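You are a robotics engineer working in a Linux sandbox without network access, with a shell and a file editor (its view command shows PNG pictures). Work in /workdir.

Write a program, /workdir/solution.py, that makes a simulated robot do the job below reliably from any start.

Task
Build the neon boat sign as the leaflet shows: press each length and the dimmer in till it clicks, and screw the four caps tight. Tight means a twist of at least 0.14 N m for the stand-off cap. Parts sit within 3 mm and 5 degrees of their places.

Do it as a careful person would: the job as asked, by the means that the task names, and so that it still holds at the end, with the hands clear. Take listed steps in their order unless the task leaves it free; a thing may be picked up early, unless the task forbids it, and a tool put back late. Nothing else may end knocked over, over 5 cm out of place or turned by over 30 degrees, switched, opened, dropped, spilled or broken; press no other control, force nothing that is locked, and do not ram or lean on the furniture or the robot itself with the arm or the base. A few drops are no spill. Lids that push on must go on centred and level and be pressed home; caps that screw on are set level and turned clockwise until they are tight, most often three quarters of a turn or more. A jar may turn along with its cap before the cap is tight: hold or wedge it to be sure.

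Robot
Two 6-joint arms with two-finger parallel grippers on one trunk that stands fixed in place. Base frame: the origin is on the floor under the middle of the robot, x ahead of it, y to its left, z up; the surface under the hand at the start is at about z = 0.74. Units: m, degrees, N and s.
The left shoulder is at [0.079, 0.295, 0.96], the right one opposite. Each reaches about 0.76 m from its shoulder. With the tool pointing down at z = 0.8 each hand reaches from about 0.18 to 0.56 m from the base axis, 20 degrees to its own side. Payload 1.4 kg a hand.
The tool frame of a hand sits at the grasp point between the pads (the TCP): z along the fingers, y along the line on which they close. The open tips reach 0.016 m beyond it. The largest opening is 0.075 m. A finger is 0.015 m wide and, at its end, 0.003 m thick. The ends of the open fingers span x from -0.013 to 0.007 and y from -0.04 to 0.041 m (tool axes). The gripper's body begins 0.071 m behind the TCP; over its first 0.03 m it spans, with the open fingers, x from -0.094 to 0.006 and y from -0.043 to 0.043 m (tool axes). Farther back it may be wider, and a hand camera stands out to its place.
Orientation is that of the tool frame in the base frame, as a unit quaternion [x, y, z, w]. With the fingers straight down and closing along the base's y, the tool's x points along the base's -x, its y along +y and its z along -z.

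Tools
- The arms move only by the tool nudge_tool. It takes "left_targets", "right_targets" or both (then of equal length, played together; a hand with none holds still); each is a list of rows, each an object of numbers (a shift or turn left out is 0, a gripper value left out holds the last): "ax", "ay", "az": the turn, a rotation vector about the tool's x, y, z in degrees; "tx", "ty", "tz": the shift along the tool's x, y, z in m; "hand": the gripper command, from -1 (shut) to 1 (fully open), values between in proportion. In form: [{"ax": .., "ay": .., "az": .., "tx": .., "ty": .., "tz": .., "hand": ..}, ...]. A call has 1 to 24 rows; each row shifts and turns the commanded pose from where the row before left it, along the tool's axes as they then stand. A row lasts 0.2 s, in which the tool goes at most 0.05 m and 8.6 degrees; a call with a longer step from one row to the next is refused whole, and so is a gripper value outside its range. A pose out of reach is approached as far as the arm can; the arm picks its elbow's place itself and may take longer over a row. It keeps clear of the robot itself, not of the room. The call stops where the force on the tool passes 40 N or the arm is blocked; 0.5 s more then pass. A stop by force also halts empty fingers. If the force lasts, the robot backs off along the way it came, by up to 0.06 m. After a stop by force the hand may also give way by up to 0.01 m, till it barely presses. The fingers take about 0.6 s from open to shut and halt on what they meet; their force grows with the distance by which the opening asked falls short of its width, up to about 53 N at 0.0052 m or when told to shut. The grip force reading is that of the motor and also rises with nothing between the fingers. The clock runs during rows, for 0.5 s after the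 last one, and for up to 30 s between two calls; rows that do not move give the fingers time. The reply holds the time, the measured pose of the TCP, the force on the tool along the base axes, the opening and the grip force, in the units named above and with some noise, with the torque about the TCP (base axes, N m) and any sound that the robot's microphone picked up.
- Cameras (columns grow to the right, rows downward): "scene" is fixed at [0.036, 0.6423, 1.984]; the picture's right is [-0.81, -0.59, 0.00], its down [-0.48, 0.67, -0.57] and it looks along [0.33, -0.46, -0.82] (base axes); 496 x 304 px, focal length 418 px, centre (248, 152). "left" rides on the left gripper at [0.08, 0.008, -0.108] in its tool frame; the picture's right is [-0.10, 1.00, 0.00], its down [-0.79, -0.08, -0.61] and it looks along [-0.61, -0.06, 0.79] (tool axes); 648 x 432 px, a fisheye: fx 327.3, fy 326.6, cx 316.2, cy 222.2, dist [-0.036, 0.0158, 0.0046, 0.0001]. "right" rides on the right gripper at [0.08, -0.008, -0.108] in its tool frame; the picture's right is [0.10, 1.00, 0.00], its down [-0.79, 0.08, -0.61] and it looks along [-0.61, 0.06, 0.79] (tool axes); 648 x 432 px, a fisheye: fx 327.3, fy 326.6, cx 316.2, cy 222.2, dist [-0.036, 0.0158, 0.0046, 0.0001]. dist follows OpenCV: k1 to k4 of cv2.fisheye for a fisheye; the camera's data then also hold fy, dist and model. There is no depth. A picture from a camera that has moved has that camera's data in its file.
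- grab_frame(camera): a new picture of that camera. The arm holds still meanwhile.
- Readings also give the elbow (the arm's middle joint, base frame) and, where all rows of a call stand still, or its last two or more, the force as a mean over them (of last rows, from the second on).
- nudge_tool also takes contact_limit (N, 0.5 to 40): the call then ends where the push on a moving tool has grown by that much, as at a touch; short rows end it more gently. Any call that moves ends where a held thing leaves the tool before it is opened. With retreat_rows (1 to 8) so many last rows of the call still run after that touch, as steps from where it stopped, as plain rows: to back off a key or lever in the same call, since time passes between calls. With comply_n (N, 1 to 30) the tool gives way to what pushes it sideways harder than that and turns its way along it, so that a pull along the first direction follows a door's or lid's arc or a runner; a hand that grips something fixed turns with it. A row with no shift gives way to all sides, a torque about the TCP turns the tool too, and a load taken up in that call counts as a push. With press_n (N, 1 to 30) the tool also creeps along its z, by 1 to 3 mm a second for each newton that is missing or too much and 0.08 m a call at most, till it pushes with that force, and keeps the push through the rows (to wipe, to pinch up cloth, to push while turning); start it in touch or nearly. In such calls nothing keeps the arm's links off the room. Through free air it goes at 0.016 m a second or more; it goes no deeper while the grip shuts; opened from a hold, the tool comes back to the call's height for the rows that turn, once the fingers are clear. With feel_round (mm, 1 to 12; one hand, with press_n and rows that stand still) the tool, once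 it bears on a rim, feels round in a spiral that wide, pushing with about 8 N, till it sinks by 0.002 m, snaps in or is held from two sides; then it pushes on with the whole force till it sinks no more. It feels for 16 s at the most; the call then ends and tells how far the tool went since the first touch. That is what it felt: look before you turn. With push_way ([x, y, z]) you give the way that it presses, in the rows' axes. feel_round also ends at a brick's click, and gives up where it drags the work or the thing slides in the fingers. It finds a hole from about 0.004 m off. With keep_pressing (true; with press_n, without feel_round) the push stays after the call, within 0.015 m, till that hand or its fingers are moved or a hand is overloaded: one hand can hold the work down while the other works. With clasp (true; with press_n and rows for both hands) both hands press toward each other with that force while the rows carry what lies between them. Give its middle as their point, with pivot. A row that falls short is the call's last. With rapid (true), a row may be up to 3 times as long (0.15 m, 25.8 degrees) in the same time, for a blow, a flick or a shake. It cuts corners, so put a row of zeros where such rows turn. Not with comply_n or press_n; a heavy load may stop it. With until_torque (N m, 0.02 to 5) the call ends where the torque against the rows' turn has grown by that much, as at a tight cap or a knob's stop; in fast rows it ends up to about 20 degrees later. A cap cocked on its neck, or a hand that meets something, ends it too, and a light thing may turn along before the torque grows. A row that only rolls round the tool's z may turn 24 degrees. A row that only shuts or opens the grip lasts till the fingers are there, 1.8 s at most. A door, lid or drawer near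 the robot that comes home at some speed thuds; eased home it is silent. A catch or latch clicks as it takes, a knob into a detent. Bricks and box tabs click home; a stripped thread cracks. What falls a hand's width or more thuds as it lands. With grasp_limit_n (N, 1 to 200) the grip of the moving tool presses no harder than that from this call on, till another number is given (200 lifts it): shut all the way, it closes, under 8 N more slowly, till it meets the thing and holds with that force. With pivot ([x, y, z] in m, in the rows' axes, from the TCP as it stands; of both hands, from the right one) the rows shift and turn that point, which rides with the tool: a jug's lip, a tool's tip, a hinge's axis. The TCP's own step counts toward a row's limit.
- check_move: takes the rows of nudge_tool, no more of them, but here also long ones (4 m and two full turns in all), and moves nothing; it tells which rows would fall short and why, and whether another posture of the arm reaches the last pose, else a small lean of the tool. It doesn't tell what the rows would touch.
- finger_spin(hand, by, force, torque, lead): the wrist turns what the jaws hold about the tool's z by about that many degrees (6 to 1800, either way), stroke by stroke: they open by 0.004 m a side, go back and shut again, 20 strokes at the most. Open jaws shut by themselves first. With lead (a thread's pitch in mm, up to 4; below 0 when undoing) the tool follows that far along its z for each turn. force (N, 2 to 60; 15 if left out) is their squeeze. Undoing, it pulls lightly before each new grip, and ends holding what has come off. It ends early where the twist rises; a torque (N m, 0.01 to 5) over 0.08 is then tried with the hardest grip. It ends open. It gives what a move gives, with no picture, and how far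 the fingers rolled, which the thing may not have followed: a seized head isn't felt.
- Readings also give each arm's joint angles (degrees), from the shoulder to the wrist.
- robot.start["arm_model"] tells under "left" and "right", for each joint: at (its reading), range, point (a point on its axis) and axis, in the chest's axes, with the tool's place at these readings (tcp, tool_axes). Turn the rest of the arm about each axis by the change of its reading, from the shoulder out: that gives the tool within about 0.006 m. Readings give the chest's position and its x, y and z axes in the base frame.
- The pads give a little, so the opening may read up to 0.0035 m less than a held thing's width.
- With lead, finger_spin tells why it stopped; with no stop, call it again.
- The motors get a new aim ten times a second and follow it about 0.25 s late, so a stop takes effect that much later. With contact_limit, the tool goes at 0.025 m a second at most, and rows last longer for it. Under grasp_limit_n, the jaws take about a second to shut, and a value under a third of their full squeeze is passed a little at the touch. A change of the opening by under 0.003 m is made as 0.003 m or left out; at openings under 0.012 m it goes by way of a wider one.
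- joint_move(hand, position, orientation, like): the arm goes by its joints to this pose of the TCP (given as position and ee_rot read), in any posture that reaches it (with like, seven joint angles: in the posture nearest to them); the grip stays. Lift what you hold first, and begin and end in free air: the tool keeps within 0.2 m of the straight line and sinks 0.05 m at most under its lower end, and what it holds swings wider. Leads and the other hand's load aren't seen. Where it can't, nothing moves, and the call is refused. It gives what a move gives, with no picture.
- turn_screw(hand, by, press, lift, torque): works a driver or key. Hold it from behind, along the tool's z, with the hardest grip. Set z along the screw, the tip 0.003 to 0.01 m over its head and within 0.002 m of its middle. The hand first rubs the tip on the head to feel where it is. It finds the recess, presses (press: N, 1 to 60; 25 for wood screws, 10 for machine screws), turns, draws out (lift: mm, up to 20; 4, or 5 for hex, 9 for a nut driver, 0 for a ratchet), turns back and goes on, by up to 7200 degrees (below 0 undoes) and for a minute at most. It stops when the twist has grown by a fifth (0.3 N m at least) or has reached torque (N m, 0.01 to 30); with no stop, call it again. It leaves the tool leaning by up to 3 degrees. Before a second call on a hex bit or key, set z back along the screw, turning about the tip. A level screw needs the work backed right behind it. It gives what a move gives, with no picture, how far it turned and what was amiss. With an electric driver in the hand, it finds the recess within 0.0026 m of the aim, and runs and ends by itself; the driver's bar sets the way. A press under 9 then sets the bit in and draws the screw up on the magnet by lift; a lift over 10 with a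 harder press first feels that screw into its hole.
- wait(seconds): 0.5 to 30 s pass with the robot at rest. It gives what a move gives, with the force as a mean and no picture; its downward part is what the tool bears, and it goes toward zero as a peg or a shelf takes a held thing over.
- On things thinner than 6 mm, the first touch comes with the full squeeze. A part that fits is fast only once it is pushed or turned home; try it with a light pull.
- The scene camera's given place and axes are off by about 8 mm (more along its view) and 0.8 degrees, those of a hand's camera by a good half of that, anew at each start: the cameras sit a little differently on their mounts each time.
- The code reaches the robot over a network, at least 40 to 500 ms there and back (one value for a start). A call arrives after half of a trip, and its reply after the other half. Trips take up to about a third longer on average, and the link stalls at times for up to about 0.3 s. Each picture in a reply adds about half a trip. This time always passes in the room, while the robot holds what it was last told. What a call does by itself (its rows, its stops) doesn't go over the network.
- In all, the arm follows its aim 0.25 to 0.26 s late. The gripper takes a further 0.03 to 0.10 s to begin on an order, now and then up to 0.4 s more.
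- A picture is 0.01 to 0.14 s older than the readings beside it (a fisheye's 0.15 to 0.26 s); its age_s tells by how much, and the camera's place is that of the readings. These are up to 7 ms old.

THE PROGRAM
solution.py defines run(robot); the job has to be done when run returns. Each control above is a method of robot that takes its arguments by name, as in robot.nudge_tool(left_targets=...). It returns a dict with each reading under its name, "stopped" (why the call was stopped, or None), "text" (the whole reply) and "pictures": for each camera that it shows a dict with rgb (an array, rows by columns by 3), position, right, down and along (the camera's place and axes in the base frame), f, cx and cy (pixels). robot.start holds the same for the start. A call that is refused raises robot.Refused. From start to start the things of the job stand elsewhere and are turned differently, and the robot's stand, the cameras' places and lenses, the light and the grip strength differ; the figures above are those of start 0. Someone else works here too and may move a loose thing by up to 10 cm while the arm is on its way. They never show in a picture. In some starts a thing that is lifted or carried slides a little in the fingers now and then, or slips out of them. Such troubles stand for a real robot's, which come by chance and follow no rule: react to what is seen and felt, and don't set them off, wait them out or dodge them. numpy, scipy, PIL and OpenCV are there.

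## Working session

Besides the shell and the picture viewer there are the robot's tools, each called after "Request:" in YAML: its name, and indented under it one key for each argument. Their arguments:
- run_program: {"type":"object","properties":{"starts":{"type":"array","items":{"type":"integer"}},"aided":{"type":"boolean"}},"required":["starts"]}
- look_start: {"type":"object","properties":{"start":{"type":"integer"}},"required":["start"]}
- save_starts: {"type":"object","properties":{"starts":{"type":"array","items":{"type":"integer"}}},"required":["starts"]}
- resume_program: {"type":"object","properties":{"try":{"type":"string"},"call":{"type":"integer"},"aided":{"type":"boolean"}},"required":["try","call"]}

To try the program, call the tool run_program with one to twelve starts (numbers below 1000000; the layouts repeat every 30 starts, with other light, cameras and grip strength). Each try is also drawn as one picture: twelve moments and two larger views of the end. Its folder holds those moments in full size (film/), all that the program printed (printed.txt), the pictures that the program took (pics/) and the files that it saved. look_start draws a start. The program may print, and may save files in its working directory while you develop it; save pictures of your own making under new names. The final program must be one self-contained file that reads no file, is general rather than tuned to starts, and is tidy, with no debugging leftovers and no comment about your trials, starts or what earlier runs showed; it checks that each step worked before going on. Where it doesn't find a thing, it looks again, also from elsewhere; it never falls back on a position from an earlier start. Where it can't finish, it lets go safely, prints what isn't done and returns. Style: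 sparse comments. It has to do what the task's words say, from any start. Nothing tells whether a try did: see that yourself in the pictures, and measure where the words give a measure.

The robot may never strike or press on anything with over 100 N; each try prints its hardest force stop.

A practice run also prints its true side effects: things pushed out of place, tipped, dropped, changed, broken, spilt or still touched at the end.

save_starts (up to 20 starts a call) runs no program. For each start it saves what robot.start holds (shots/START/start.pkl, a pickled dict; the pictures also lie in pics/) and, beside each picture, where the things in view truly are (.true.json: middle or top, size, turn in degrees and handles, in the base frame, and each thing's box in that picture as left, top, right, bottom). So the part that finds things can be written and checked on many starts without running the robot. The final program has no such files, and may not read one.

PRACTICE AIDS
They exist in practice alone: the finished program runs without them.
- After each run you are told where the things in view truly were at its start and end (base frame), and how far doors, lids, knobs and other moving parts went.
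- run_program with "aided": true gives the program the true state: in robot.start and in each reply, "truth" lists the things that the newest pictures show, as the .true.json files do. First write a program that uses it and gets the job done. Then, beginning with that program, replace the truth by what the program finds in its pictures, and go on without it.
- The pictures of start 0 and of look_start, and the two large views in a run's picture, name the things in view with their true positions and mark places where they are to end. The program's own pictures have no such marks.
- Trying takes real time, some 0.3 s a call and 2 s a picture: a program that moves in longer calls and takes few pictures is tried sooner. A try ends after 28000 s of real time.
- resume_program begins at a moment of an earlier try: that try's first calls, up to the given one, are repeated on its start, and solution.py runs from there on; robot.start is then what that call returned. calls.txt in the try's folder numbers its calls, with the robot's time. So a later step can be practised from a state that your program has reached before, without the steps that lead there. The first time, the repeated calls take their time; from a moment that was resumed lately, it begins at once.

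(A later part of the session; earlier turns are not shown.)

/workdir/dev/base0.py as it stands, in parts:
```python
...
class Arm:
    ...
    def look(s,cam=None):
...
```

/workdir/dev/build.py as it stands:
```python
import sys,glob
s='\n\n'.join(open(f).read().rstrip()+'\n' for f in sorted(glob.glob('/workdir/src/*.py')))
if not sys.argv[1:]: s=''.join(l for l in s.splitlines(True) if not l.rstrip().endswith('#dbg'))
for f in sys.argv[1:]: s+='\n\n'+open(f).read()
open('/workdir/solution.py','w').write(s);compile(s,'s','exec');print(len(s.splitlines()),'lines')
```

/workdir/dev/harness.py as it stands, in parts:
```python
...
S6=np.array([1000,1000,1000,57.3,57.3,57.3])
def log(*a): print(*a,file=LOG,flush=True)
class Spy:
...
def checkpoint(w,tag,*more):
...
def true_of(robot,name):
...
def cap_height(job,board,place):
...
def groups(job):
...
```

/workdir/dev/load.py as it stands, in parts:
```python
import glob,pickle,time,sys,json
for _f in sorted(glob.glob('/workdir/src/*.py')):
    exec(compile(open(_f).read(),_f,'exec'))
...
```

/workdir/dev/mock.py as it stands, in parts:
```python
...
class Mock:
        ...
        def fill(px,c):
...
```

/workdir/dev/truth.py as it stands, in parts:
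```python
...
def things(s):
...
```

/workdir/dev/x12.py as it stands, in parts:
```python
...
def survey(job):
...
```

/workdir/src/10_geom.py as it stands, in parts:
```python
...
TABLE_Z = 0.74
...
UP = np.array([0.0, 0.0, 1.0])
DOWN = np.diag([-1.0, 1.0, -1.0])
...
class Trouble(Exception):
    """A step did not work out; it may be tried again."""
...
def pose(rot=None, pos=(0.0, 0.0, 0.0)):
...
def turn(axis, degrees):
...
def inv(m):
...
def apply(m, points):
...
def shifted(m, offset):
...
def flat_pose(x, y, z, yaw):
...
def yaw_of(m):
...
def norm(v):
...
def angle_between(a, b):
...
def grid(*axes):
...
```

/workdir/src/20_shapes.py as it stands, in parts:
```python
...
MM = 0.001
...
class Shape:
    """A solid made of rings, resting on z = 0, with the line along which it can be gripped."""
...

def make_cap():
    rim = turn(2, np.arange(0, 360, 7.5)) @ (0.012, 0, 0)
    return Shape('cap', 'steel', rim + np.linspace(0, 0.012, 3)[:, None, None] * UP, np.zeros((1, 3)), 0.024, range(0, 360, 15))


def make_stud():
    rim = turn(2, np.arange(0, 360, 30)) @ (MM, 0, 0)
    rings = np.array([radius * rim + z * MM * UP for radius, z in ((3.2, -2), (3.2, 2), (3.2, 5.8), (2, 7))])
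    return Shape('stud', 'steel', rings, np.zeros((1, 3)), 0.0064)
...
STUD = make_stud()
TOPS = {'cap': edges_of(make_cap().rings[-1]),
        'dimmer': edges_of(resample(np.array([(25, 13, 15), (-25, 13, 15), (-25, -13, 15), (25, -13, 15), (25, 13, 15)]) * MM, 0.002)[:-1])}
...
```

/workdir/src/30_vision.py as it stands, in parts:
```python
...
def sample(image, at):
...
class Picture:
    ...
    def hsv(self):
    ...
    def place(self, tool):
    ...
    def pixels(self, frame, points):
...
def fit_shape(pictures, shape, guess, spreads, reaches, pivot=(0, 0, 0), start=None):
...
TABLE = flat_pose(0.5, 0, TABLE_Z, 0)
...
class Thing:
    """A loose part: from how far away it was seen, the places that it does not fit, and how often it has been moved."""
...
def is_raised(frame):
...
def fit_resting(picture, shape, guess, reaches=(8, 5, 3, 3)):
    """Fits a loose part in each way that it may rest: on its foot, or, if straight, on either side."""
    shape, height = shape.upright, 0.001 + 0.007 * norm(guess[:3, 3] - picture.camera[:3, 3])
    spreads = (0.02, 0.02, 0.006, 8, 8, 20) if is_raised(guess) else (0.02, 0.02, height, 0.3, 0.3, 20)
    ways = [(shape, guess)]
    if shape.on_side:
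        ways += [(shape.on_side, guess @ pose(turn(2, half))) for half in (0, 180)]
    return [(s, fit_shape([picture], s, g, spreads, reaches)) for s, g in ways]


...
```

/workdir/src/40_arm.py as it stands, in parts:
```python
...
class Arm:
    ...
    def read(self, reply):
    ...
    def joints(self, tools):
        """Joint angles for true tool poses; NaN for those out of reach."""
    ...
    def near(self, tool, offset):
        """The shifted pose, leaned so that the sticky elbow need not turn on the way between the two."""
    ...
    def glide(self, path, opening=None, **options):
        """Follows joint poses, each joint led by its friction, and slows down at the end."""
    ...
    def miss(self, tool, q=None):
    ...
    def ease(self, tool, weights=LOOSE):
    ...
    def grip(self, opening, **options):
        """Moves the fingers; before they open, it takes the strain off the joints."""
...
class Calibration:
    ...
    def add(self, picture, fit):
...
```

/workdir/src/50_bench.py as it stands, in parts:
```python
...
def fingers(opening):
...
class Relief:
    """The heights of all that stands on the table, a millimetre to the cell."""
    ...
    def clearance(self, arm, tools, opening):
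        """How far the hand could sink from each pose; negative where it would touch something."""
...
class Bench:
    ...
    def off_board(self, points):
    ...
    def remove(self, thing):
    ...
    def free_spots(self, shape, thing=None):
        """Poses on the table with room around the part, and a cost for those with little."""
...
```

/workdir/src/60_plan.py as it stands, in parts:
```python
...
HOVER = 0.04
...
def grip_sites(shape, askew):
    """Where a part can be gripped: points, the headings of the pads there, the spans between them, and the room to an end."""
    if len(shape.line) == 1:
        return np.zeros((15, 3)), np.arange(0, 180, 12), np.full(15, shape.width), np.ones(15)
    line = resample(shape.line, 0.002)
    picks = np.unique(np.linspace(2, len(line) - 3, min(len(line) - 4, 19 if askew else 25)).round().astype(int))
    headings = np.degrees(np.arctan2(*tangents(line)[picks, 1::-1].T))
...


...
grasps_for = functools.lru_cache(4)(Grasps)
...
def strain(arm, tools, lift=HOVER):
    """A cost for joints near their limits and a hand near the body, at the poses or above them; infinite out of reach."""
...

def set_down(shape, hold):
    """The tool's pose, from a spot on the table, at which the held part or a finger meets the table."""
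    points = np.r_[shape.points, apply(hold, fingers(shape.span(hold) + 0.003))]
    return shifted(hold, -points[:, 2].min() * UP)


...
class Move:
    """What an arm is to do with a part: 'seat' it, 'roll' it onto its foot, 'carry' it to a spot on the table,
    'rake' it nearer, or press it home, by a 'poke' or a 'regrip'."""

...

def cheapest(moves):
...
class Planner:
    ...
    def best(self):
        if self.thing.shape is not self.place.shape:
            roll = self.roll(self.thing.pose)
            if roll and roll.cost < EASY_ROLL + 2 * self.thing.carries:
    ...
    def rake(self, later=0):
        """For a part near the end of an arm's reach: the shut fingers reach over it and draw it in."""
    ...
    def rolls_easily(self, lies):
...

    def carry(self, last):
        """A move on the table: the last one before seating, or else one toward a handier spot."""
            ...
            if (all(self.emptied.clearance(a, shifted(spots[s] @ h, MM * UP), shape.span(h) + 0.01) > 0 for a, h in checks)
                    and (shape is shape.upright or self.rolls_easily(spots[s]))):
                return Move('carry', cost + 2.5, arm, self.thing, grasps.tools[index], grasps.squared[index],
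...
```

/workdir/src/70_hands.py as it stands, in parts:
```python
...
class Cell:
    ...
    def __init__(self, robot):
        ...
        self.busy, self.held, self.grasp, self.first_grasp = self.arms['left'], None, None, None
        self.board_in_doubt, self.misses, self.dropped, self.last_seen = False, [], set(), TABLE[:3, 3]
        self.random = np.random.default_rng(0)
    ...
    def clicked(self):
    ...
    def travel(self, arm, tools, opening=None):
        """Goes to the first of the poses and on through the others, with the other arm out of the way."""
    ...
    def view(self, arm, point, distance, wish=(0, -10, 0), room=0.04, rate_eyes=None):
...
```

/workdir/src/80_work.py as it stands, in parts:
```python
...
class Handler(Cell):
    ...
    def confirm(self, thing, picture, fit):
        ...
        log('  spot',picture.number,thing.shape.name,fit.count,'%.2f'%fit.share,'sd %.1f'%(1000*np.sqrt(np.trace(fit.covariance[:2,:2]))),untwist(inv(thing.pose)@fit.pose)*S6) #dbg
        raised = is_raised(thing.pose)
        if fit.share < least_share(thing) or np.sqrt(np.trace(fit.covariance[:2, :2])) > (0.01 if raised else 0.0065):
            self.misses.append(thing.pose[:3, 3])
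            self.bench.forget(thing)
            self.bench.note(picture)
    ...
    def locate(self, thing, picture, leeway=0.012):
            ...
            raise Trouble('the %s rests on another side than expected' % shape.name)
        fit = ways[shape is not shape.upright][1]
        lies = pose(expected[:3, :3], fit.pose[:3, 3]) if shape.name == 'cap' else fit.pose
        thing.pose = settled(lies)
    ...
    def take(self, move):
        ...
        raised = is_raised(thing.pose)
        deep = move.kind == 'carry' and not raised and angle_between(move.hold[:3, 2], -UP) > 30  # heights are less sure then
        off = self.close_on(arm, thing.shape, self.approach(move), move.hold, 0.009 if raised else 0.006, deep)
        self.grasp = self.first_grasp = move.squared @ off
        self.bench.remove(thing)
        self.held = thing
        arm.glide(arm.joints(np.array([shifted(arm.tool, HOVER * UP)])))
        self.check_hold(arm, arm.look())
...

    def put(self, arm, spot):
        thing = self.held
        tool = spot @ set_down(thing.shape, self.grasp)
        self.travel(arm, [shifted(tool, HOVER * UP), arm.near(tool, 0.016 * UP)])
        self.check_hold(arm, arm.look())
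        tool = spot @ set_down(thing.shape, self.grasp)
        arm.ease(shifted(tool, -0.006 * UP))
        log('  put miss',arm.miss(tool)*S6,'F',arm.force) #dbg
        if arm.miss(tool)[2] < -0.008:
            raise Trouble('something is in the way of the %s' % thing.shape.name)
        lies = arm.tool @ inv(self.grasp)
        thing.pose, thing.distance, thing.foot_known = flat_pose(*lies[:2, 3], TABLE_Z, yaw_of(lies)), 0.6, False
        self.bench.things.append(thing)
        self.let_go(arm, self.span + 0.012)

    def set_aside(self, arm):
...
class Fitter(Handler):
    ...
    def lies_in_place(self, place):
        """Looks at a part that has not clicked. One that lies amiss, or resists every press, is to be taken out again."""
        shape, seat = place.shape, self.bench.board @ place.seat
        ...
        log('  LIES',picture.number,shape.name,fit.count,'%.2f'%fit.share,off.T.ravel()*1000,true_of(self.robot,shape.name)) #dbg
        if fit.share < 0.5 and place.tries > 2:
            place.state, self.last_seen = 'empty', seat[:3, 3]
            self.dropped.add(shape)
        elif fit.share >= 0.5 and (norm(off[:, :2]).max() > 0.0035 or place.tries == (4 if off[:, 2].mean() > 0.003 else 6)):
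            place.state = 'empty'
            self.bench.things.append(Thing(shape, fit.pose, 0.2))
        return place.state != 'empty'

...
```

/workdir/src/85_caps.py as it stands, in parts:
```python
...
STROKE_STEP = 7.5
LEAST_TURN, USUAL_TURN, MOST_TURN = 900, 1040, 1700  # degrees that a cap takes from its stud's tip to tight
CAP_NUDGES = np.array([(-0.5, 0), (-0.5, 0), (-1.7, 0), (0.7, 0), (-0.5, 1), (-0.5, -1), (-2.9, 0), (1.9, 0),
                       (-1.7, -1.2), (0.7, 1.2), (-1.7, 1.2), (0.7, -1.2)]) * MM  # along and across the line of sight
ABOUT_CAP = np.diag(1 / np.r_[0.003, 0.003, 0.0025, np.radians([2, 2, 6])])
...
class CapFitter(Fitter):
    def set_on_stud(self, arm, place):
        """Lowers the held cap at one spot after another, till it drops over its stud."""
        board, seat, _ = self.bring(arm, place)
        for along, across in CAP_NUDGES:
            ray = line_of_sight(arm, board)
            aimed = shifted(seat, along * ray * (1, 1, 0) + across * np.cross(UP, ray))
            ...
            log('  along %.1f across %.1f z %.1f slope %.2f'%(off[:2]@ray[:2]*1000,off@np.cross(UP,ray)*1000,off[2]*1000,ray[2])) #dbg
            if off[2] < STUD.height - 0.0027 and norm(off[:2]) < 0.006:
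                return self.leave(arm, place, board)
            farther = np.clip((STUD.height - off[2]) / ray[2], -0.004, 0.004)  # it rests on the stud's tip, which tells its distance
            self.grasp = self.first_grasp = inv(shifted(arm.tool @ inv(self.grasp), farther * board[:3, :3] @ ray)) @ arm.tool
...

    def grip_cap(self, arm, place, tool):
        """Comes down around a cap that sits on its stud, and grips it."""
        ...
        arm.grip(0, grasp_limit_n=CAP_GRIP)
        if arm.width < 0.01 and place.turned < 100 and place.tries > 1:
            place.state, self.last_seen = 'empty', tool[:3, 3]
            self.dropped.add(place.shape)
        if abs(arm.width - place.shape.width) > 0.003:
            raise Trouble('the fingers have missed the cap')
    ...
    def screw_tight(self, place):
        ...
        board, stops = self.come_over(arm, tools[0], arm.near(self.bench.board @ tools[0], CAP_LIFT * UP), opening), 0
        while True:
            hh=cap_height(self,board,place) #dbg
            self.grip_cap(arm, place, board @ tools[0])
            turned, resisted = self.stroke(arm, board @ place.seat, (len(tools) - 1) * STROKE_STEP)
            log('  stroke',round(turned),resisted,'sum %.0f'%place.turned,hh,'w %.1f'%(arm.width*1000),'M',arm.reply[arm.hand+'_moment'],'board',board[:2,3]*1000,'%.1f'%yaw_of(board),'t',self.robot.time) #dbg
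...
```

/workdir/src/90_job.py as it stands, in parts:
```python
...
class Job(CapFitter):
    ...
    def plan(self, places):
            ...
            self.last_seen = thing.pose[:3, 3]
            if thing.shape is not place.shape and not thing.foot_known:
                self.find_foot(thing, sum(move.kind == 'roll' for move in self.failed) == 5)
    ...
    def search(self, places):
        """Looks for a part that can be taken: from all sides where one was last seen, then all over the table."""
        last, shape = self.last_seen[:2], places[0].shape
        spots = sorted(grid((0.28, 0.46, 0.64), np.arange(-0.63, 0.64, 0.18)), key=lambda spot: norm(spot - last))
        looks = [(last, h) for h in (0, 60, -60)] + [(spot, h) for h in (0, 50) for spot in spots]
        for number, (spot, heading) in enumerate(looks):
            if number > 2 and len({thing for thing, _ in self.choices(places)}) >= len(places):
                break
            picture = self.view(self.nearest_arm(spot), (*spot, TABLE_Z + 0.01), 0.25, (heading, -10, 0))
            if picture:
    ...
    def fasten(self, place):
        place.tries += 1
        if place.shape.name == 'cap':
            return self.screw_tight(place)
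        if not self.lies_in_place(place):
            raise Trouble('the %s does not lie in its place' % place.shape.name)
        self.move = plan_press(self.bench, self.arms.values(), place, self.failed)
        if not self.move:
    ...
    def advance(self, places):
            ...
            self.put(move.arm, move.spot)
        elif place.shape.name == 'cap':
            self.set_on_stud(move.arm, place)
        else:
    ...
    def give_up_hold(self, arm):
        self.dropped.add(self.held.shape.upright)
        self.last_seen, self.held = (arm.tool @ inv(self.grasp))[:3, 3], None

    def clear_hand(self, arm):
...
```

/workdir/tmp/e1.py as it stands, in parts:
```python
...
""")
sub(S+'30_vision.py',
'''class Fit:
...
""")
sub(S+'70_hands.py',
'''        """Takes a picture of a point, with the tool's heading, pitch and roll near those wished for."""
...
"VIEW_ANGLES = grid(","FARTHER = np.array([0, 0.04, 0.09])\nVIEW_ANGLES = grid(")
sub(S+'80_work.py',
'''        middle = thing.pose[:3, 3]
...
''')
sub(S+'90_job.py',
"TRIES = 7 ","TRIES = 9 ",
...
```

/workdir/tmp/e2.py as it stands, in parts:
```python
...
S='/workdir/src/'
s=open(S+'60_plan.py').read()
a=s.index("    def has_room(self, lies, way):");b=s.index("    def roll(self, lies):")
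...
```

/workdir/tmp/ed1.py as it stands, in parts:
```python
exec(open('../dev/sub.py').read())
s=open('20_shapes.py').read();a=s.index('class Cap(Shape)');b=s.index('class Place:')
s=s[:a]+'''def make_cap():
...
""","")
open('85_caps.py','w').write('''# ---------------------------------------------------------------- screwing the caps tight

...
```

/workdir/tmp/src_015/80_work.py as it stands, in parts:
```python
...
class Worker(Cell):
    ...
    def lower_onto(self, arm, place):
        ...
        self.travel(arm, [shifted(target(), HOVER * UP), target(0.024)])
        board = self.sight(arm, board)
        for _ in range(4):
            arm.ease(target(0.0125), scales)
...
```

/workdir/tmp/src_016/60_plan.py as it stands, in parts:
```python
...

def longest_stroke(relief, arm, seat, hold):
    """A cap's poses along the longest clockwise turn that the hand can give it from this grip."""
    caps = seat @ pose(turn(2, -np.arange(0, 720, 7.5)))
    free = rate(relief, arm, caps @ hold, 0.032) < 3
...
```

```bash
cd /workdir; cp -r src tmp/src_032; grep -n "^def \|^[A-Z_, ]* = " src/10_geom.py | cut -c1-110 | head -40; python3 - <<'E'
from dev.sub import sub
S='/workdir/src/'
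sub(S+'20_shapes.py','''def make_cap():
    rim = turn(2, np.arange(0, 360, 7.5)) @ (0.012, 0, 0)
    return Shape('cap', 'steel', rim + np.linspace(0, 0.012, 3)[:, None, None] * UP, np.zeros((1, 3)), 0.024, range(0, 360, 15))
''','''def make_cap():
    rings = turn(2, np.arange(0, 360, 7.5)) @ (0.012, 0, 0) + np.linspace(0, 0.012, 3)[:, None, None] * UP
    cap = Shape('cap', 'steel', rings, np.zeros((1, 3)), 0.024, range(0, 360, 15))
    cap.upturned = copy.copy(cap)
    cap.on_rim = Shape('standing cap', 'steel', apply(pose(turn(1, 90), (-0.006, 0, 0.012)), rings), cap.line, cap.width)
    cap.on_rim.upright = cap
    return cap
''')
sub(S+'30_vision.py','''    """Fits a loose part in each way that it may rest: on its foot, or, if straight, on either side."""
    shape, height = shape.upright, 0.001 + 0.007 * norm(guess[:3, 3] - picture.camera[:3, 3])
    spreads = (0.02, 0.02, 0.006, 8, 8, 20) if is_raised(guess) else (0.02, 0.02, height, 0.3, 0.3, 20)
    ways = [(shape, guess)]
    if shape.on_side:
        ways += [(shape.on_side, guess @ pose(turn(2, half))) for half in (0, 180)]
    return [(s, fit_shape([picture], s, g, spreads, reaches)) for s, g in ways]
''','''    """Fits a loose part in each way that it may rest: on its foot, a straight one on either side, a cap on its top or rim."""
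    def fit(shape, yaw=0):
        return shape, fit_shape([picture], shape, guess @ pose(turn(2, yaw)), spreads, reaches)

    shape, height = shape.upright, 0.001 + 0.007 * norm(guess[:3, 3] - picture.camera[:3, 3])
    spreads = (0.02, 0.02, 0.006, 8, 8, 20) if is_raised(guess) else (0.02, 0.02, height, 0.3, 0.3, 20)
    ways = [fit(shape)]
    if shape.on_side:
        ways += [fit(shape.on_side, yaw) for yaw in (0, 180)]
    if shape.name == 'cap' and shows_hole(picture, ways[0][1].pose):
        ways[0] = shape.upturned, ways[0][1]
    return ways


def shows_hole(picture, frame):
    """Whether a cap has its dark hole on top."""
    rim = TOPS['cap'][0]
    inner, outer = (np.median(sample(picture.hsv[..., 2], picture.pixels(frame, rim[None] * (r, r, 1)))) for r in (0.1, 0.6))
    return inner < 0.7 * outer
''')
sub(S+'60_plan.py','''    if len(shape.line) == 1:
        return np.zeros((15, 3)), np.arange(0, 180, 12), np.full(15, shape.width), np.ones(15)
''','''    if len(shape.line) == 1:
        count = 15 if shape.name == 'cap' else 1
        return np.zeros((count, 3)), 12 * np.arange(count), np.full(count, shape.width), np.ones(count)
''','''def set_down(shape, hold):
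    """The tool's pose, from a spot on the table, at which the held part or a finger meets the table."""
    points = np.r_[shape.points, apply(hold, fingers(shape.span(hold) + 0.003))]
    return shifted(hold, -points[:, 2].min() * UP)
''','''def set_down(shape, hold, tip=0):
    """The tool's pose, from a spot on the table, at which the held part (tipped by pitching the hand) or a finger meets it."""
    tipped = pose(Rotation.from_rotvec(-np.radians(tip) * hold[:3, 1]).as_matrix()) @ pose(None, -shape.height / 2 * UP)
    points = apply(tipped, np.r_[shape.points, apply(hold, fingers(shape.span(hold) + 0.003))])
    return shifted(tipped @ hold, -points[:, 2].min() * UP)
''',"""    'rake' it nearer, or press it home, by a 'poke' or a 'regrip'.""","""    'rake' it nearer, 'flip' it over, or press it home, by a 'poke' or a 'regrip'.""",
'''        if self.thing.shape is not self.place.shape:
            roll =''','''        if self.thing.shape is not self.place.shape and self.place.shape.name == 'cap':
            return cheapest([self.flip(), self.rake()])
        if self.thing.shape is not self.place.shape:
            roll =''','''    def carry(self, last):''','''    def flip(self):
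        grasps, moves = grasps_for(self.thing.shape, True), []
        for arm, cost in zip(self.arms, self.picks):
            best = cost.argmin()
            moves.append(Move('flip', cost[best] + 2.5, arm, self.thing, grasps.tools[best], grasps.squared[best], grasps.opening[best]))
        return cheapest(moves)

    def carry(self, last):''',"and (shape is shape.upright or self.rolls_easily(spots[s]))):","and (shape is not shape.upright.on_side or self.rolls_easily(spots[s]))):")
sub(S+'80_work.py','''        raised = is_raised(thing.pose)
        if fit.share < least_share(thing) or np.sqrt(np.trace(fit.covariance[:2, :2])) > (0.01 if raised else 0.0065):
''','''        raised = is_raised(thing.pose)
        afloat = is_raised(fit.pose) and self.bench.off_board(apply(fit.pose, thing.shape.line)).min() > 0.015
        if afloat or fit.share < least_share(thing) or np.sqrt(np.trace(fit.covariance[:2, :2])) > (0.01 if raised else 0.0065):
''',"        fit = ways[shape is not shape.upright][1]\n","        fit = next(fit for way, fit in ways if way is shape)\n",
'''        deep = move.kind == 'carry' and not raised and angle_between(move.hold[:3, 2], -UP) > 30  # heights are less sure then
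        off = self.close_on(arm, thing.shape, self.approach(move), move.hold, 0.009 if raised else 0.006, deep)
        self.grasp = self.first_grasp = move.squared @ off
        self.bench.remove(thing)
        self.held = thing
''','''        deep = move.kind != 'seat' and not raised and angle_between(move.hold[:3, 2], -UP) > 30  # heights are less sure then
        off = self.close_on(arm, thing.shape, self.approach(move), move.hold, 0.009 if raised else 0.006, deep)
        self.lift(arm, thing, move.squared @ off)

    def lift(self, arm, thing, grasp):
        self.bench.remove(thing)
        self.held, self.grasp, self.first_grasp = thing, grasp, grasp
''','''    def put(self, arm, spot):
        thing = self.held
        tool = spot @ set_down(thing.shape, self.grasp)
        self.travel(arm, [shifted(tool, HOVER * UP), arm.near(tool, 0.016 * UP)])
        self.check_hold(arm, arm.look())
        tool = spot @ set_down(thing.shape, self.grasp)
        arm.ease(shifted(tool, -0.006 * UP))
        log('  put miss',arm.miss(tool)*S6,'F',arm.force) #dbg
        if arm.miss(tool)[2] < -0.008:
            raise Trouble('something is in the way of the %s' % thing.shape.name)
        lies = arm.tool @ inv(self.grasp)
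        thing.pose, thing.distance, thing.foot_known = flat_pose(*lies[:2, 3], TABLE_Z, yaw_of(lies)), 0.6, False
        self.bench.things.append(thing)
        self.let_go(arm, self.span + 0.012)
''','''    def lower(self, arm, spot, tip=0):
        shape = self.held.shape
        tool = spot @ set_down(shape, self.grasp, tip)
        self.travel(arm, [shifted(tool, HOVER * UP), arm.near(tool, 0.016 * UP)])
        self.check_hold(arm, arm.look())
        tool = spot @ set_down(shape, self.grasp, tip)
        arm.ease(shifted(tool, -0.006 * UP))
        log('  put miss',arm.miss(tool)*S6,'F',arm.force) #dbg
        if arm.miss(tool)[2] < -0.008:
            raise Trouble('something is in the way of the %s' % shape.name)

    def note_set_down(self, shape, lies):
        thing, self.held = self.held, None
        thing.shape, thing.pose, thing.distance, thing.foot_known = shape, flat_pose(*lies[:2, 3], TABLE_Z, yaw_of(lies)), 0.6, False
        self.bench.things.append(thing)

    def put(self, arm, spot):
        self.lower(arm, spot)
        opening = self.span + 0.012
        self.note_set_down(self.held.shape, arm.tool @ inv(self.grasp))
        self.let_go(arm, opening)
''','''        if fit.share < 0.5 and place.tries > 2:
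            place.state, self.last_seen = 'empty', seat[:3, 3]
            self.dropped.add(shape)
        elif fit.share >= 0.5 and (norm(off[:, :2]).max() > 0.0035 or place.tries == (4 if off[:, 2].mean() > 0.003 else 6)):
''','''        resists = shape.name != 'cap' and place.tries == (4 if off[:, 2].mean() > 0.003 else 6)
        if fit.share < 0.5 and place.tries > 2:
            place.state, self.dropped[shape] = 'empty', seat[:3, 3]
        elif fit.share >= 0.5 and (norm(off[:, :2]).max() > 0.0035 or resists):
''','"""Looks at a part that has not clicked. One that lies amiss','"""Looks at a part that is not yet fast. One that lies amiss')
sub(S+'70_hands.py',"False, [], set(), TABLE[:3, 3]","False, [], {}, TABLE[:3, 3]")
sub(S+'85_caps.py','''LEAST_TURN, USUAL_TURN, MOST_TURN = 900, 1040, 1700  # degrees that a cap takes from its stud's tip to tight
CAP_NUDGES = np.array([(-0.5, 0), (-0.5, 0), (-1.7, 0), (0.7, 0), (-0.5, 1), (-0.5, -1), (-2.9, 0), (1.9, 0),
''','''CAUGHT_TURN, LEAST_TURN, USUAL_TURN, MOST_TURN = 400, 900, 1040, 1700  # degrees; the last three are what it takes to get a cap tight
CAP_NUDGES = np.array([(0, 4), (-0.5, 0), (-0.5, 0), (-1.7, 0), (0.7, 0), (-0.5, 1), (-0.5, -1), (-2.9, 0), (1.9, 0),
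''','''

def longest_stroke(''','''SWING = np.linspace(48, -38, 9)  # pitches through which the hand swings back around a cap
SWINGS = pose(turn(1, -SWING) @ DOWN, 0.012 * UP) @ pose(None, (-0.0005, 0, -0.008))


def heading_and_pitch(tool):
    return np.degrees(np.arctan2((-tool[0, 1], -tool[2, 0]), (tool[1, 1], -tool[2, 2])))


def longest_stroke(''','''    def set_on_stud(self, arm, place):
        """Lowers the held cap at one spot after another, till it drops over its stud."""
        board, seat, _ = self.bring(arm, place)
        for along, across in CAP_NUDGES:
''','''    def room_to_swing(self, arm, cap):
        spots, crowded = self.bench.free_spots(cap)
        spots = (spots[:, None] @ pose(turn(2, np.arange(0, 360, 30)))).reshape(-1, 4, 4)
        tools = spots[:, None] @ SWINGS[::2]
        cost = strain(arm, tools).max(1) + np.repeat(crowded, 12) + 2 * norm(spots[:, :3, 3] - arm.tool[:3, 3])
        cost += self.random.random(len(cost)) / 2
        best = np.argsort(cost)[:min(np.isfinite(cost).sum(), 600)]
        best = best[Relief(self.bench).clearance(arm, shifted(tools[best], MM * UP), CAP_OPENING + 0.006).min(1) > 0]
        if not len(best):
            raise Trouble('there is no room to turn the cap over')
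        log('  swing at',spots[best[0],:2,3],'%.0f'%yaw_of(spots[best[0]]),'cost %.1f'%cost[best[0]]) #dbg
        return spots[best[0]]

    def tip_down(self, arm, spot, pitch, resting):
        """Sets the held cap down with the hand at this pitch, and opens the fingers around it."""
        heading, held_at = heading_and_pitch(self.grasp)
        self.lower(arm, spot @ pose(turn(2, -heading)), pitch - held_at)
        middle = apply(arm.tool @ inv(self.grasp), self.held.shape.points).mean(0)
        self.note_set_down(resting, flat_pose(*middle, heading_and_pitch(arm.tool)[0]))
        arm.grip(CAP_OPENING)

    def turn_over(self, arm):
        """Lays the held cap on its other face, a quarter turn at a time; between them the open fingers keep it from rolling away."""
        thing, cap = self.held, self.held.shape.upright
        spot, held_at = self.room_to_swing(arm, cap), heading_and_pitch(self.grasp)[1]
        steps = [(held_at, cap.upturned)] * int(held_at > SWING[-1] + 10) + [(SWING[0], cap.on_rim)]
        for pitch, resting in steps if thing.shape is cap.upturned else ():
            self.tip_down(arm, spot, pitch, resting)
            arm.glide(arm.joints(shifted(thing.pose @ SWINGS[SWING < pitch], 0.004 * UP)))
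            arm.look() #dbg
            self.lift(arm, thing, SWINGS[-1] @ self.close_on(arm, resting, thing.pose, SWINGS[-1], 0.008))
        self.tip_down(arm, spot, SWING[0] if heading_and_pitch(self.grasp)[1] < SWING.mean() else SWING[-1], cap)
        self.back_out(arm)

    def set_on_stud(self, arm, place):
        """Feels for the stud's tip with the held cap, then lowers it at one spot after another till it drops over the stud."""
        board, seat, _ = self.bring(arm, place)
        for number, (along, across) in enumerate(CAP_NUDGES):
''','''            if off[2] < STUD.height - 0.0027 and norm(off[:2]) < 0.006:''','''            if number and off[2] < STUD.height - 0.0027 and norm(off[:2]) < 0.006:''',
"/ ray[2], -0.004, 0.004)  # it rests","/ ray[2], -0.006, 0.006)  # it rests",
'''        if arm.width < 0.01 and place.turned < 100 and place.tries > 1:
            place.state, self.last_seen = 'empty', tool[:3, 3]
            self.dropped.add(place.shape)
''','','''    def grip_cap(''','''    def sight_cap(self, arm, place, board):
        """Finds the board, and sees that the cap sits on its stud."""
        picture = arm.look()
        board = self.sight(arm, board, picture)
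        seat = board @ place.seat
        fit = fit_shape([picture], place.shape, seat, (0.0002, 0.0002, 0.004, 1, 1, 1), (8, 5, 3, 3))
        perched = fit.pose[2, 3] - seat[2, 3] > 0.0035 and place.tries == 1
        if place.turned < CAUGHT_TURN and (fit.share < 0.3 or perched):
            raise Trouble('the cap does not sit on its stud')
        return board

    def grip_cap(''','''        while True:
            hh=cap_height(self,board,place) #dbg
''','''        while True:
            board = self.sight_cap(arm, place, board)
            hh=cap_height(self,board,place) #dbg
''','''            board = self.sight(arm, board)
        probe''','''        probe''')
sub(S+'90_job.py',"if thing.shape is not place.shape and not thing.foot_known:","if thing.shape is place.shape.on_side and not thing.foot_known:",
'''        """Looks for a part that can be taken: from all sides where one was last seen, then all over the table."""
        last, shape = self.last_seen[:2], places[0].shape
        spots = sorted(grid((0.28, 0.46, 0.64), np.arange(-0.63, 0.64, 0.18)), key=lambda spot: norm(spot - last))
        looks = [(last, h) for h in (0, 60, -60)] + [(spot, h) for h in (0, 50) for spot in spots]
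        for number, (spot, heading) in enumerate(looks):
            if number > 2 and len({thing for thing, _ in self.choices(places)}) >= len(places):
                break
''','''        """Looks for a part that can be taken: from all sides where one was lost or last seen, then all over the table."""
        shape = places[0].shape
        traces = [point[:2] for point in (self.dropped.get(shape), self.last_seen) if point is not None]
        spots = sorted(grid((0.28, 0.46, 0.64), np.arange(-0.63, 0.64, 0.18)), key=lambda spot: norm(spot - traces[0]))
        for spot, heading in [(spot, h) for spot in traces for h in (0, 60, -60)] + [(spot, h) for h in (0, 50) for spot in spots]:
''','''        if place.shape.name == 'cap':
            return self.screw_tight(place)
        if not self.lies_in_place(place):
            raise Trouble('the %s does not lie in its place' % place.shape.name)
''','''        is_cap = place.shape.name == 'cap'
        if (not is_cap or place.tries > 1 and place.turned < CAUGHT_TURN) and not self.lies_in_place(place):
            raise Trouble('the %s does not lie in its place' % place.shape.name)
        if is_cap:
            return self.screw_tight(place)
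''','''        elif place.shape.name == 'cap':
''','''        elif move.kind == 'flip':
            self.turn_over(move.arm)
        elif place.shape.name == 'cap':
''','''        self.dropped.add(self.held.shape.upright)
        self.last_seen, self.held = (arm.tool @ inv(self.grasp))[:3, 3], None
''','''        self.dropped[self.held.shape.upright], self.held = (arm.tool @ inv(self.grasp))[:3, 3], None
''','''                place.state = 'empty'
                self.dropped.add(place.shape)
''','''                place.state, self.dropped[place.shape] = 'empty', (self.bench.board @ place.seat)[:3, 3]
''')
E
grep -n "dropped\|last_seen" src/*.py | cut -c1-140; cat dev/x14.py | head -30
```

```text
12:TABLE_Z = 0.74
13:BOARD_Z = 0.7665
14:UP = np.array([0.0, 0.0, 1.0])
15:DOWN = np.diag([-1.0, 1.0, -1.0])
16:SIDE = {'left': 1, 'right': -1}
25:def pose(rot=None, pos=(0.0, 0.0, 0.0)):
32:def turn(axis, degrees):
42:def inv(m):
47:def apply(m, points):
54:def twist(x):
58:def untwist(m):
62:def shifted(m, offset):
68:def flat_pose(x, y, z, yaw):
72:def yaw_of(m):
76:def unit(v):
80:def norm(v):
84:def angle_between(a, b):
88:def blend(a, b, count):
95:def grid(*axes):
101:JOINT_AXES = (2, 1, 1, 1, 2, 0)
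102:LINKS = ((0.02, 0, 0), (0, 0, 0.264), (0.245, 0, 0.06), (0.0741, 0, 0), (0, 0, 0))
103:FLANGE = pose([[0, 0, 1], [0, 1, 0], [-1, 0, 0]], (0.1663, 0, -0.044))
104:LINK_MASSES = ((1, 1.47, (0, 0, 0.13)), (2, 0.98, (0.12, 0, 0.055)), (3, 0.47, (0.055, 0, 0.03)),
106:HAND_BALLS = np.array([(0.063, 0, -0.115, 0.039), (-0.03, 0, -0.057, 0.08)])  # centre and radius
107:BASE_CORNER = (0.158, 0.425, 0.845)
110:def arm_root(hand):
114:def link_frames(hand, q):
121:def forward(hand, q):
125:def inverse(hand, m):
144:def jacobian(hand, q, point=None):
152:def off_body(hand, q):
159:def weight_torque(hand, q):
170:def read_joints(hand, reply):
src/70_hands.py:19:        self.board_in_doubt, self.misses, self.dropped, self.last_seen = False, [], {}, TABLE[:3, 3]
src/80_work.py:160:        self.last_seen = thing.pose[:3, 3]
src/80_work.py:415:            place.state, self.dropped[shape] = 'empty', seat[:3, 3]
src/90_job.py:31:            self.last_seen = thing.pose[:3, 3]
src/90_job.py:42:        traces = [point[:2] for point in (self.dropped.get(shape), self.last_seen) if point is not None]
src/90_job.py:47:                self.bench.note(picture, shape if shape in self.dropped else None)
src/90_job.py:92:        self.dropped[self.held.shape.upright], self.held = (arm.tool @ inv(self.grasp))[:3, 3], None
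src/90_job.py:147:                place.state, self.dropped[place.shape] = 'empty', (self.bench.board @ place.seat)[:3, 3]
class Enough(Exception): pass
KEYS={}
for _s in range(40):
    _d=pickle.load(open('/workdir/shots/%d/start.pkl'%_s,'rb'));KEYS[(*np.round(_d['left_position'],4),*np.round(_d['right_position'],4))]=_s
del _d
PLAN={0:'n3 n4 n10 n12',4:'n3 n4 n10 n11',7:'n3 n4 n10 n11',11:'n3 n4 n10 n11',13:'n3 n4 n10 n12',17:'n3 n4 n7 n2',19:'n7 n3 n4 n10',22:'n3 n4 n10 n12',26:'n12 n3 n4 n9',15:'n8 n3 n4 n10',20:'n8 n10 n3 n4',16:'n9 n10 n11 n4'}
_adv=Job.advance
def advance(job,places):
    if job.robot.time>job.limit or open('log.txt').read().count('TROUBLE')>14: raise Enough
    if job.mode=='r' and all(t.shape is t.shape.upright for t in job.bench.things if t.shape.upright is places[0].shape): raise Lost('rolled')
    checkpoint(job,'c%d'%job.robot.count)
    _adv(job,places)
Job.advance=advance
@guarded
def run(robot):
    k=np.r_[robot.start['left_position'],robot.start['right_position']];s=KEYS[min(KEYS,key=lambda a:norm(k-a))];log('start',s)
    robot=Spy(robot);job=Job(robot);job.survey();checkpoint(job,'survey');job.limit=660
    log('THINGS',[(t.shape.name,t.pose[:2,3].round(3).tolist()) for t in job.bench.things])
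    G=groups(job)
    try:
        for item in PLAN[s].split():
            job.mode,i=item[0],int(item[1:])
            job.fill(G[i])
    except Enough: pass
    log('END',robot.time,[(p.shape.name,p.state) for p in job.bench.places if p.state!='empty'])
```

```bash
cd /workdir; cat > dev/x15.py <<'E'
class Enough(Exception): pass
_adv=Job.advance
def advance(job,places):
    if job.robot.time>job.limit or open('log.txt').read().count('TROUBLE')>8: raise Enough
    checkpoint(job,'c%d'%job.robot.count)
    _adv(job,places)
Job.advance=advance
_hole=shows_hole;FORCE=[False]
def shows_hole(p,f):
    rim=TOPS['cap'][0];a,b=(np.median(sample(p.hsv[...,2],p.pixels(f,rim[None]*(r,r,1)))) for r in (0.1,0.6))
    log('  hole %.2f'%(a/b));return FORCE[0] or _hole(p,f)
def stroke(job,arm,axis,degrees): raise Enough
Job.stroke=stroke
_tip=Job.tip_down
def tip_down(job,arm,spot,pitch,resting):
    thing=job.held;_tip(job,arm,spot,pitch,resting);log('  TIPPED',resting.name,pitch,thing.pose[:2,3],'t',job.robot.time,true_of(job.robot,'cap'))
    if job.mode and resting.name!='cap':
        job.back_out(arm);job.standing=thing;raise Enough
Job.tip_down=tip_down
@guarded
def run(robot):
    robot=Spy(robot);job=Job(robot);job.mode=int(round(robot.start['right_position'][0]*1e4))%2;log('mode',job.mode)
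    job.survey();job.limit=340
    places=groups(job)[13];cap=places[0].shape
    caps=[t for t in job.bench.things if t.shape.upright is cap];log('CAPS',[t.pose[:2,3] for t in caps])
    thing=caps[0];thing.shape=cap.upturned
    job.bench.things=[t for t in job.bench.things if t is thing or t.shape is not cap]+[Thing(Shape('blob','steel',cap.rings,cap.line,cap.width),t.pose) for t in caps[1:]]
    FORCE[0]=True
    try:
        for _ in range(3):
            try:
                job.advance(places[:1])
                if job.move.kind=='flip': break
            except Trouble as t: log('TROUBLE',t);job.recover()
        FORCE[0]=False;job.fill(places[1:2])
    except Enough: pass
    FORCE[0]=False
    if hasattr(job,'standing'):
        t=job.standing;arm=job.busy
        for d,w in ((.19,(0,-10,0)),(.19,(45,-10,0)),(.19,(-45,-10,0)),(.19,(90,0,0)),(.25,(0,-10,0)),(.25,(-60,20,0)),(.36,(30,-10,0))):
            p=job.view(arm,t.pose[:3,3],d,w);log('VIEW',p and p.number,t.pose[:2,3].round(4).tolist(),'%.1f'%yaw_of(t.pose),true_of(robot,'cap'))
    log('END',robot.time)
E
python3 dev/build.py dev/harness.py dev/x15.py; sed -n 1,25p dev/mock.py | cut -c1-200; for s in 2 5; do OMP_NUM_THREADS=1 timeout 500 python3 dev/mock.py $s > /dev/null 2>&1 & done; wait; for s in 2 5; do grep -vE "board|checkpoint|mount" tmp/m$s/log.txt | tail -32 | cut -c1-150; done
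```

```text
2740 lines
# crude stand-in for the robot: play-operator joints, flat-shaded pictures, height-only contact.  usage: mock.py START [troubles]
import os,sys,time as _t
exec(open('/workdir/dev/plantest.py').read().split("if __name__")[0])
RGB=dict(red=(200,40,40),orange=(240,140,30),yellow=(235,220,60),green=(40,200,60),blue=(30,110,230),purple=(140,60,200),pink=(240,130,190),white=(230,230,230),grey=(130,130,132),steel=(150,150,152))
class Mock:
    class Refused(Exception): pass
    def __init__(s,start,trouble=0):
        s.start=pickle.load(open(f'/workdir/shots/{start%40}/start.pkl','rb'));s.t=0;s.rng=np.random.default_rng(start);s.trouble=trouble
        b,_=setup(start%40);s.board=b.board;s.things=b.things;s.places=b.places
        s.q={h:read_joints(h,s.start) for h in SIDE};s.aim={h:v.copy() for h,v in s.q.items()};s.w={h:.075 for h in SIDE};s.F={h:np.zeros(3) for h in SIDE}
        s.err={h:ERROR_MEAN+ERROR_SPREAD*s.rng.normal(size=18)*.6 for h in SIDE};s.held={};s.text='';s.fixed=[];s.rays={};s.stopped=None;s.turned={}
        s.tex=np.full((1080,1440,3),45,np.uint8)
        for p in s.places[:14]: cv2.polylines(s.tex,[np.int32((apply(p.seat,p.shape.line)[:,:2]+BOARD_HALF)*4000*16)],False,(150,150,150),11,cv2.LINE_AA,4)
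    def tool(s,h,q=None):
        q=s.q[h] if q is None else q;return true_tool(h,s.err[h],q+sag(h,q))
    def reply(s):
        r=dict(time_s=s.t,stopped=s.stopped,text=s.text,pictures={});s.text='';s.stopped=None
        for h,q in s.q.items():
            q=q+BACKLASH*np.clip(s.aim[h]-q,-1,1);side=SIDE[h];r[h+'_joint angles']=[-side*q[0],q[1],0,q[2]+90,q[3],side*q[4]+90,-side*q[5]]
            r[h+'_position']=forward(h,q)[:3,3];r[h+'_width']=s.w[h];r[h+'_ft_force']=s.F[h];r[h+'_moment']=[0,0,0];r[h+'_grip_force']=0
        return r
    def seat_of(s,t,frame):
        for p in s.places:
            if p.shape is t.shape:
                for a in p.shape.turns if t.shape.name!='cap' else [yaw_of(inv(s.board@p.seat)@frame)]:
mode 1
  hole 1.00
  hole 1.00
  hole 1.00
  hole 1.00
  hole 1.00
  hole 1.00
  hole 1.00
  hole 1.00
  hole 1.00
CAPS []
Traceback (most recent call last):
  File "/workdir/solution.py", line 2685, in run
    try: f(robot)
         ~^^^^^^^
  File "/workdir/solution.py", line 2724, in run
    thing=caps[0];thing.shape=cap.upturned
          ~~~~^^^
IndexError: list index out of range

mode 0
  hole 1.00
  hole 1.00
  hole 1.00
  hole 1.00
  hole 1.00
  hole 1.00
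CAPS []
Traceback (most recent call last):
  File "/workdir/solution.py", line 2685, in run
    try: f(robot)
         ~^^^^^^^
  File "/workdir/solution.py", line 2724, in run
    thing=caps[0];thing.shape=cap.upturned
          ~~~~^^^
IndexError: list index out of range
```

```bash
cd /workdir; python3 - <<'E'
from dev.sub import sub
sub('/workdir/dev/x15.py',"    caps=[t for t","    if not job.choices(places): job.search(places[:1]);job.limit+=robot.time-100\n    caps=[t for t")
E
python3 dev/build.py dev/harness.py dev/x15.py; for s in 2 5; do OMP_NUM_THREADS=1 timeout 550 python3 dev/mock.py $s > /dev/null 2>&1 & done; wait; for s in 2 5; do grep -vE "board|checkpoint|mount|hole|search|hold|ways" tmp/m$s/log.txt | tail -24 | cut -c1-150; done
```

```text
2741 lines
mode 1
Traceback (most recent call last):
  File "/workdir/solution.py", line 2685, in run
    try: f(robot)
         ~^^^^^^^
  File "/workdir/solution.py", line 2723, in run
    raise Lost('no %s can be found within reach' % shape.name)
sol.Lost: no cap can be found within reach

  swing at [ 0.2 -0.6] 0 cost 0.9
  put miss [-0.75  0.2   0.07  0.23  0.11 -0.25] F [-1.35  1.89  6.23]
  TIPPED standing cap 48.0 [ 0.2 -0.6] t 243.19999999999672 []
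  grip miss [-0.4   0.05  0.07 -0.88  1.56  0.76]
  SLID [ 16.1    0.69  -2.98   2.26 -41.01  -1.15]
  put miss [-0.56 -0.06  1.24  0.14  0.71 -0.18] F [-1.09  1.54  4.99]
  TIPPED cap 48.0 [ 0.2 -0.6] t 260.9999999999962 []
  overlook slant 8 tilt 0 back 0.09 cost 0.1
  spot 51 cap 48 1.00 sd 0.4 [ 5.67 -0.94  0.66 -0.01 -0.01 -0.  ]
  close 35 0.73 [-0.08  0.23  0.66 -0.01 -0.01 -0.  ] open 0.045 z 1.3
  grip miss [ 0.03 -0.14 -0.01  0.25 -0.75 -0.3 ]
  hover miss [-0.27 -0.    0.12  0.01  0.28  0.01] worst 0.4
  off [-0.63 -0.63 -0.63 -4.32 -4.32 -4.32  7.58  7.58  7.58] F [ 1.03 -1.01 16.14] []
  along 1.3 across 4.2 z 7.6 slope -2.25
  hover miss [-0.45 -0.15 -0.89  1.19  0.66 -0.26] worst 0.8
  off [2.69 2.69 2.69 1.62 1.62 1.62 5.28 5.28 5.28] F [ 0.83 -0.45 10.26] []
  along -2.9 across -1.2 z 5.3 slope -2.56
  hover miss [ 0.29 -0.4   0.44  1.51  0.5   0.52] worst 0.7
  off [3.39 3.39 3.39 1.21 1.21 1.21 3.9  3.9  3.9 ] F [ 0.74 -0.36  8.54] []
  along -3.5 across -1.0 z 3.9 slope -2.70
  end 302.7999999999949
CAP right [0.16 0.12] stroke 90.0 tilt 30 open 0.046 t 302.7999999999949 call 157
  cap miss [ 0.07 -0.12  0.59] [-0.12 -0.03  0.25] [-0.12 -0.03  0.25]
END 309.1999999999947
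```

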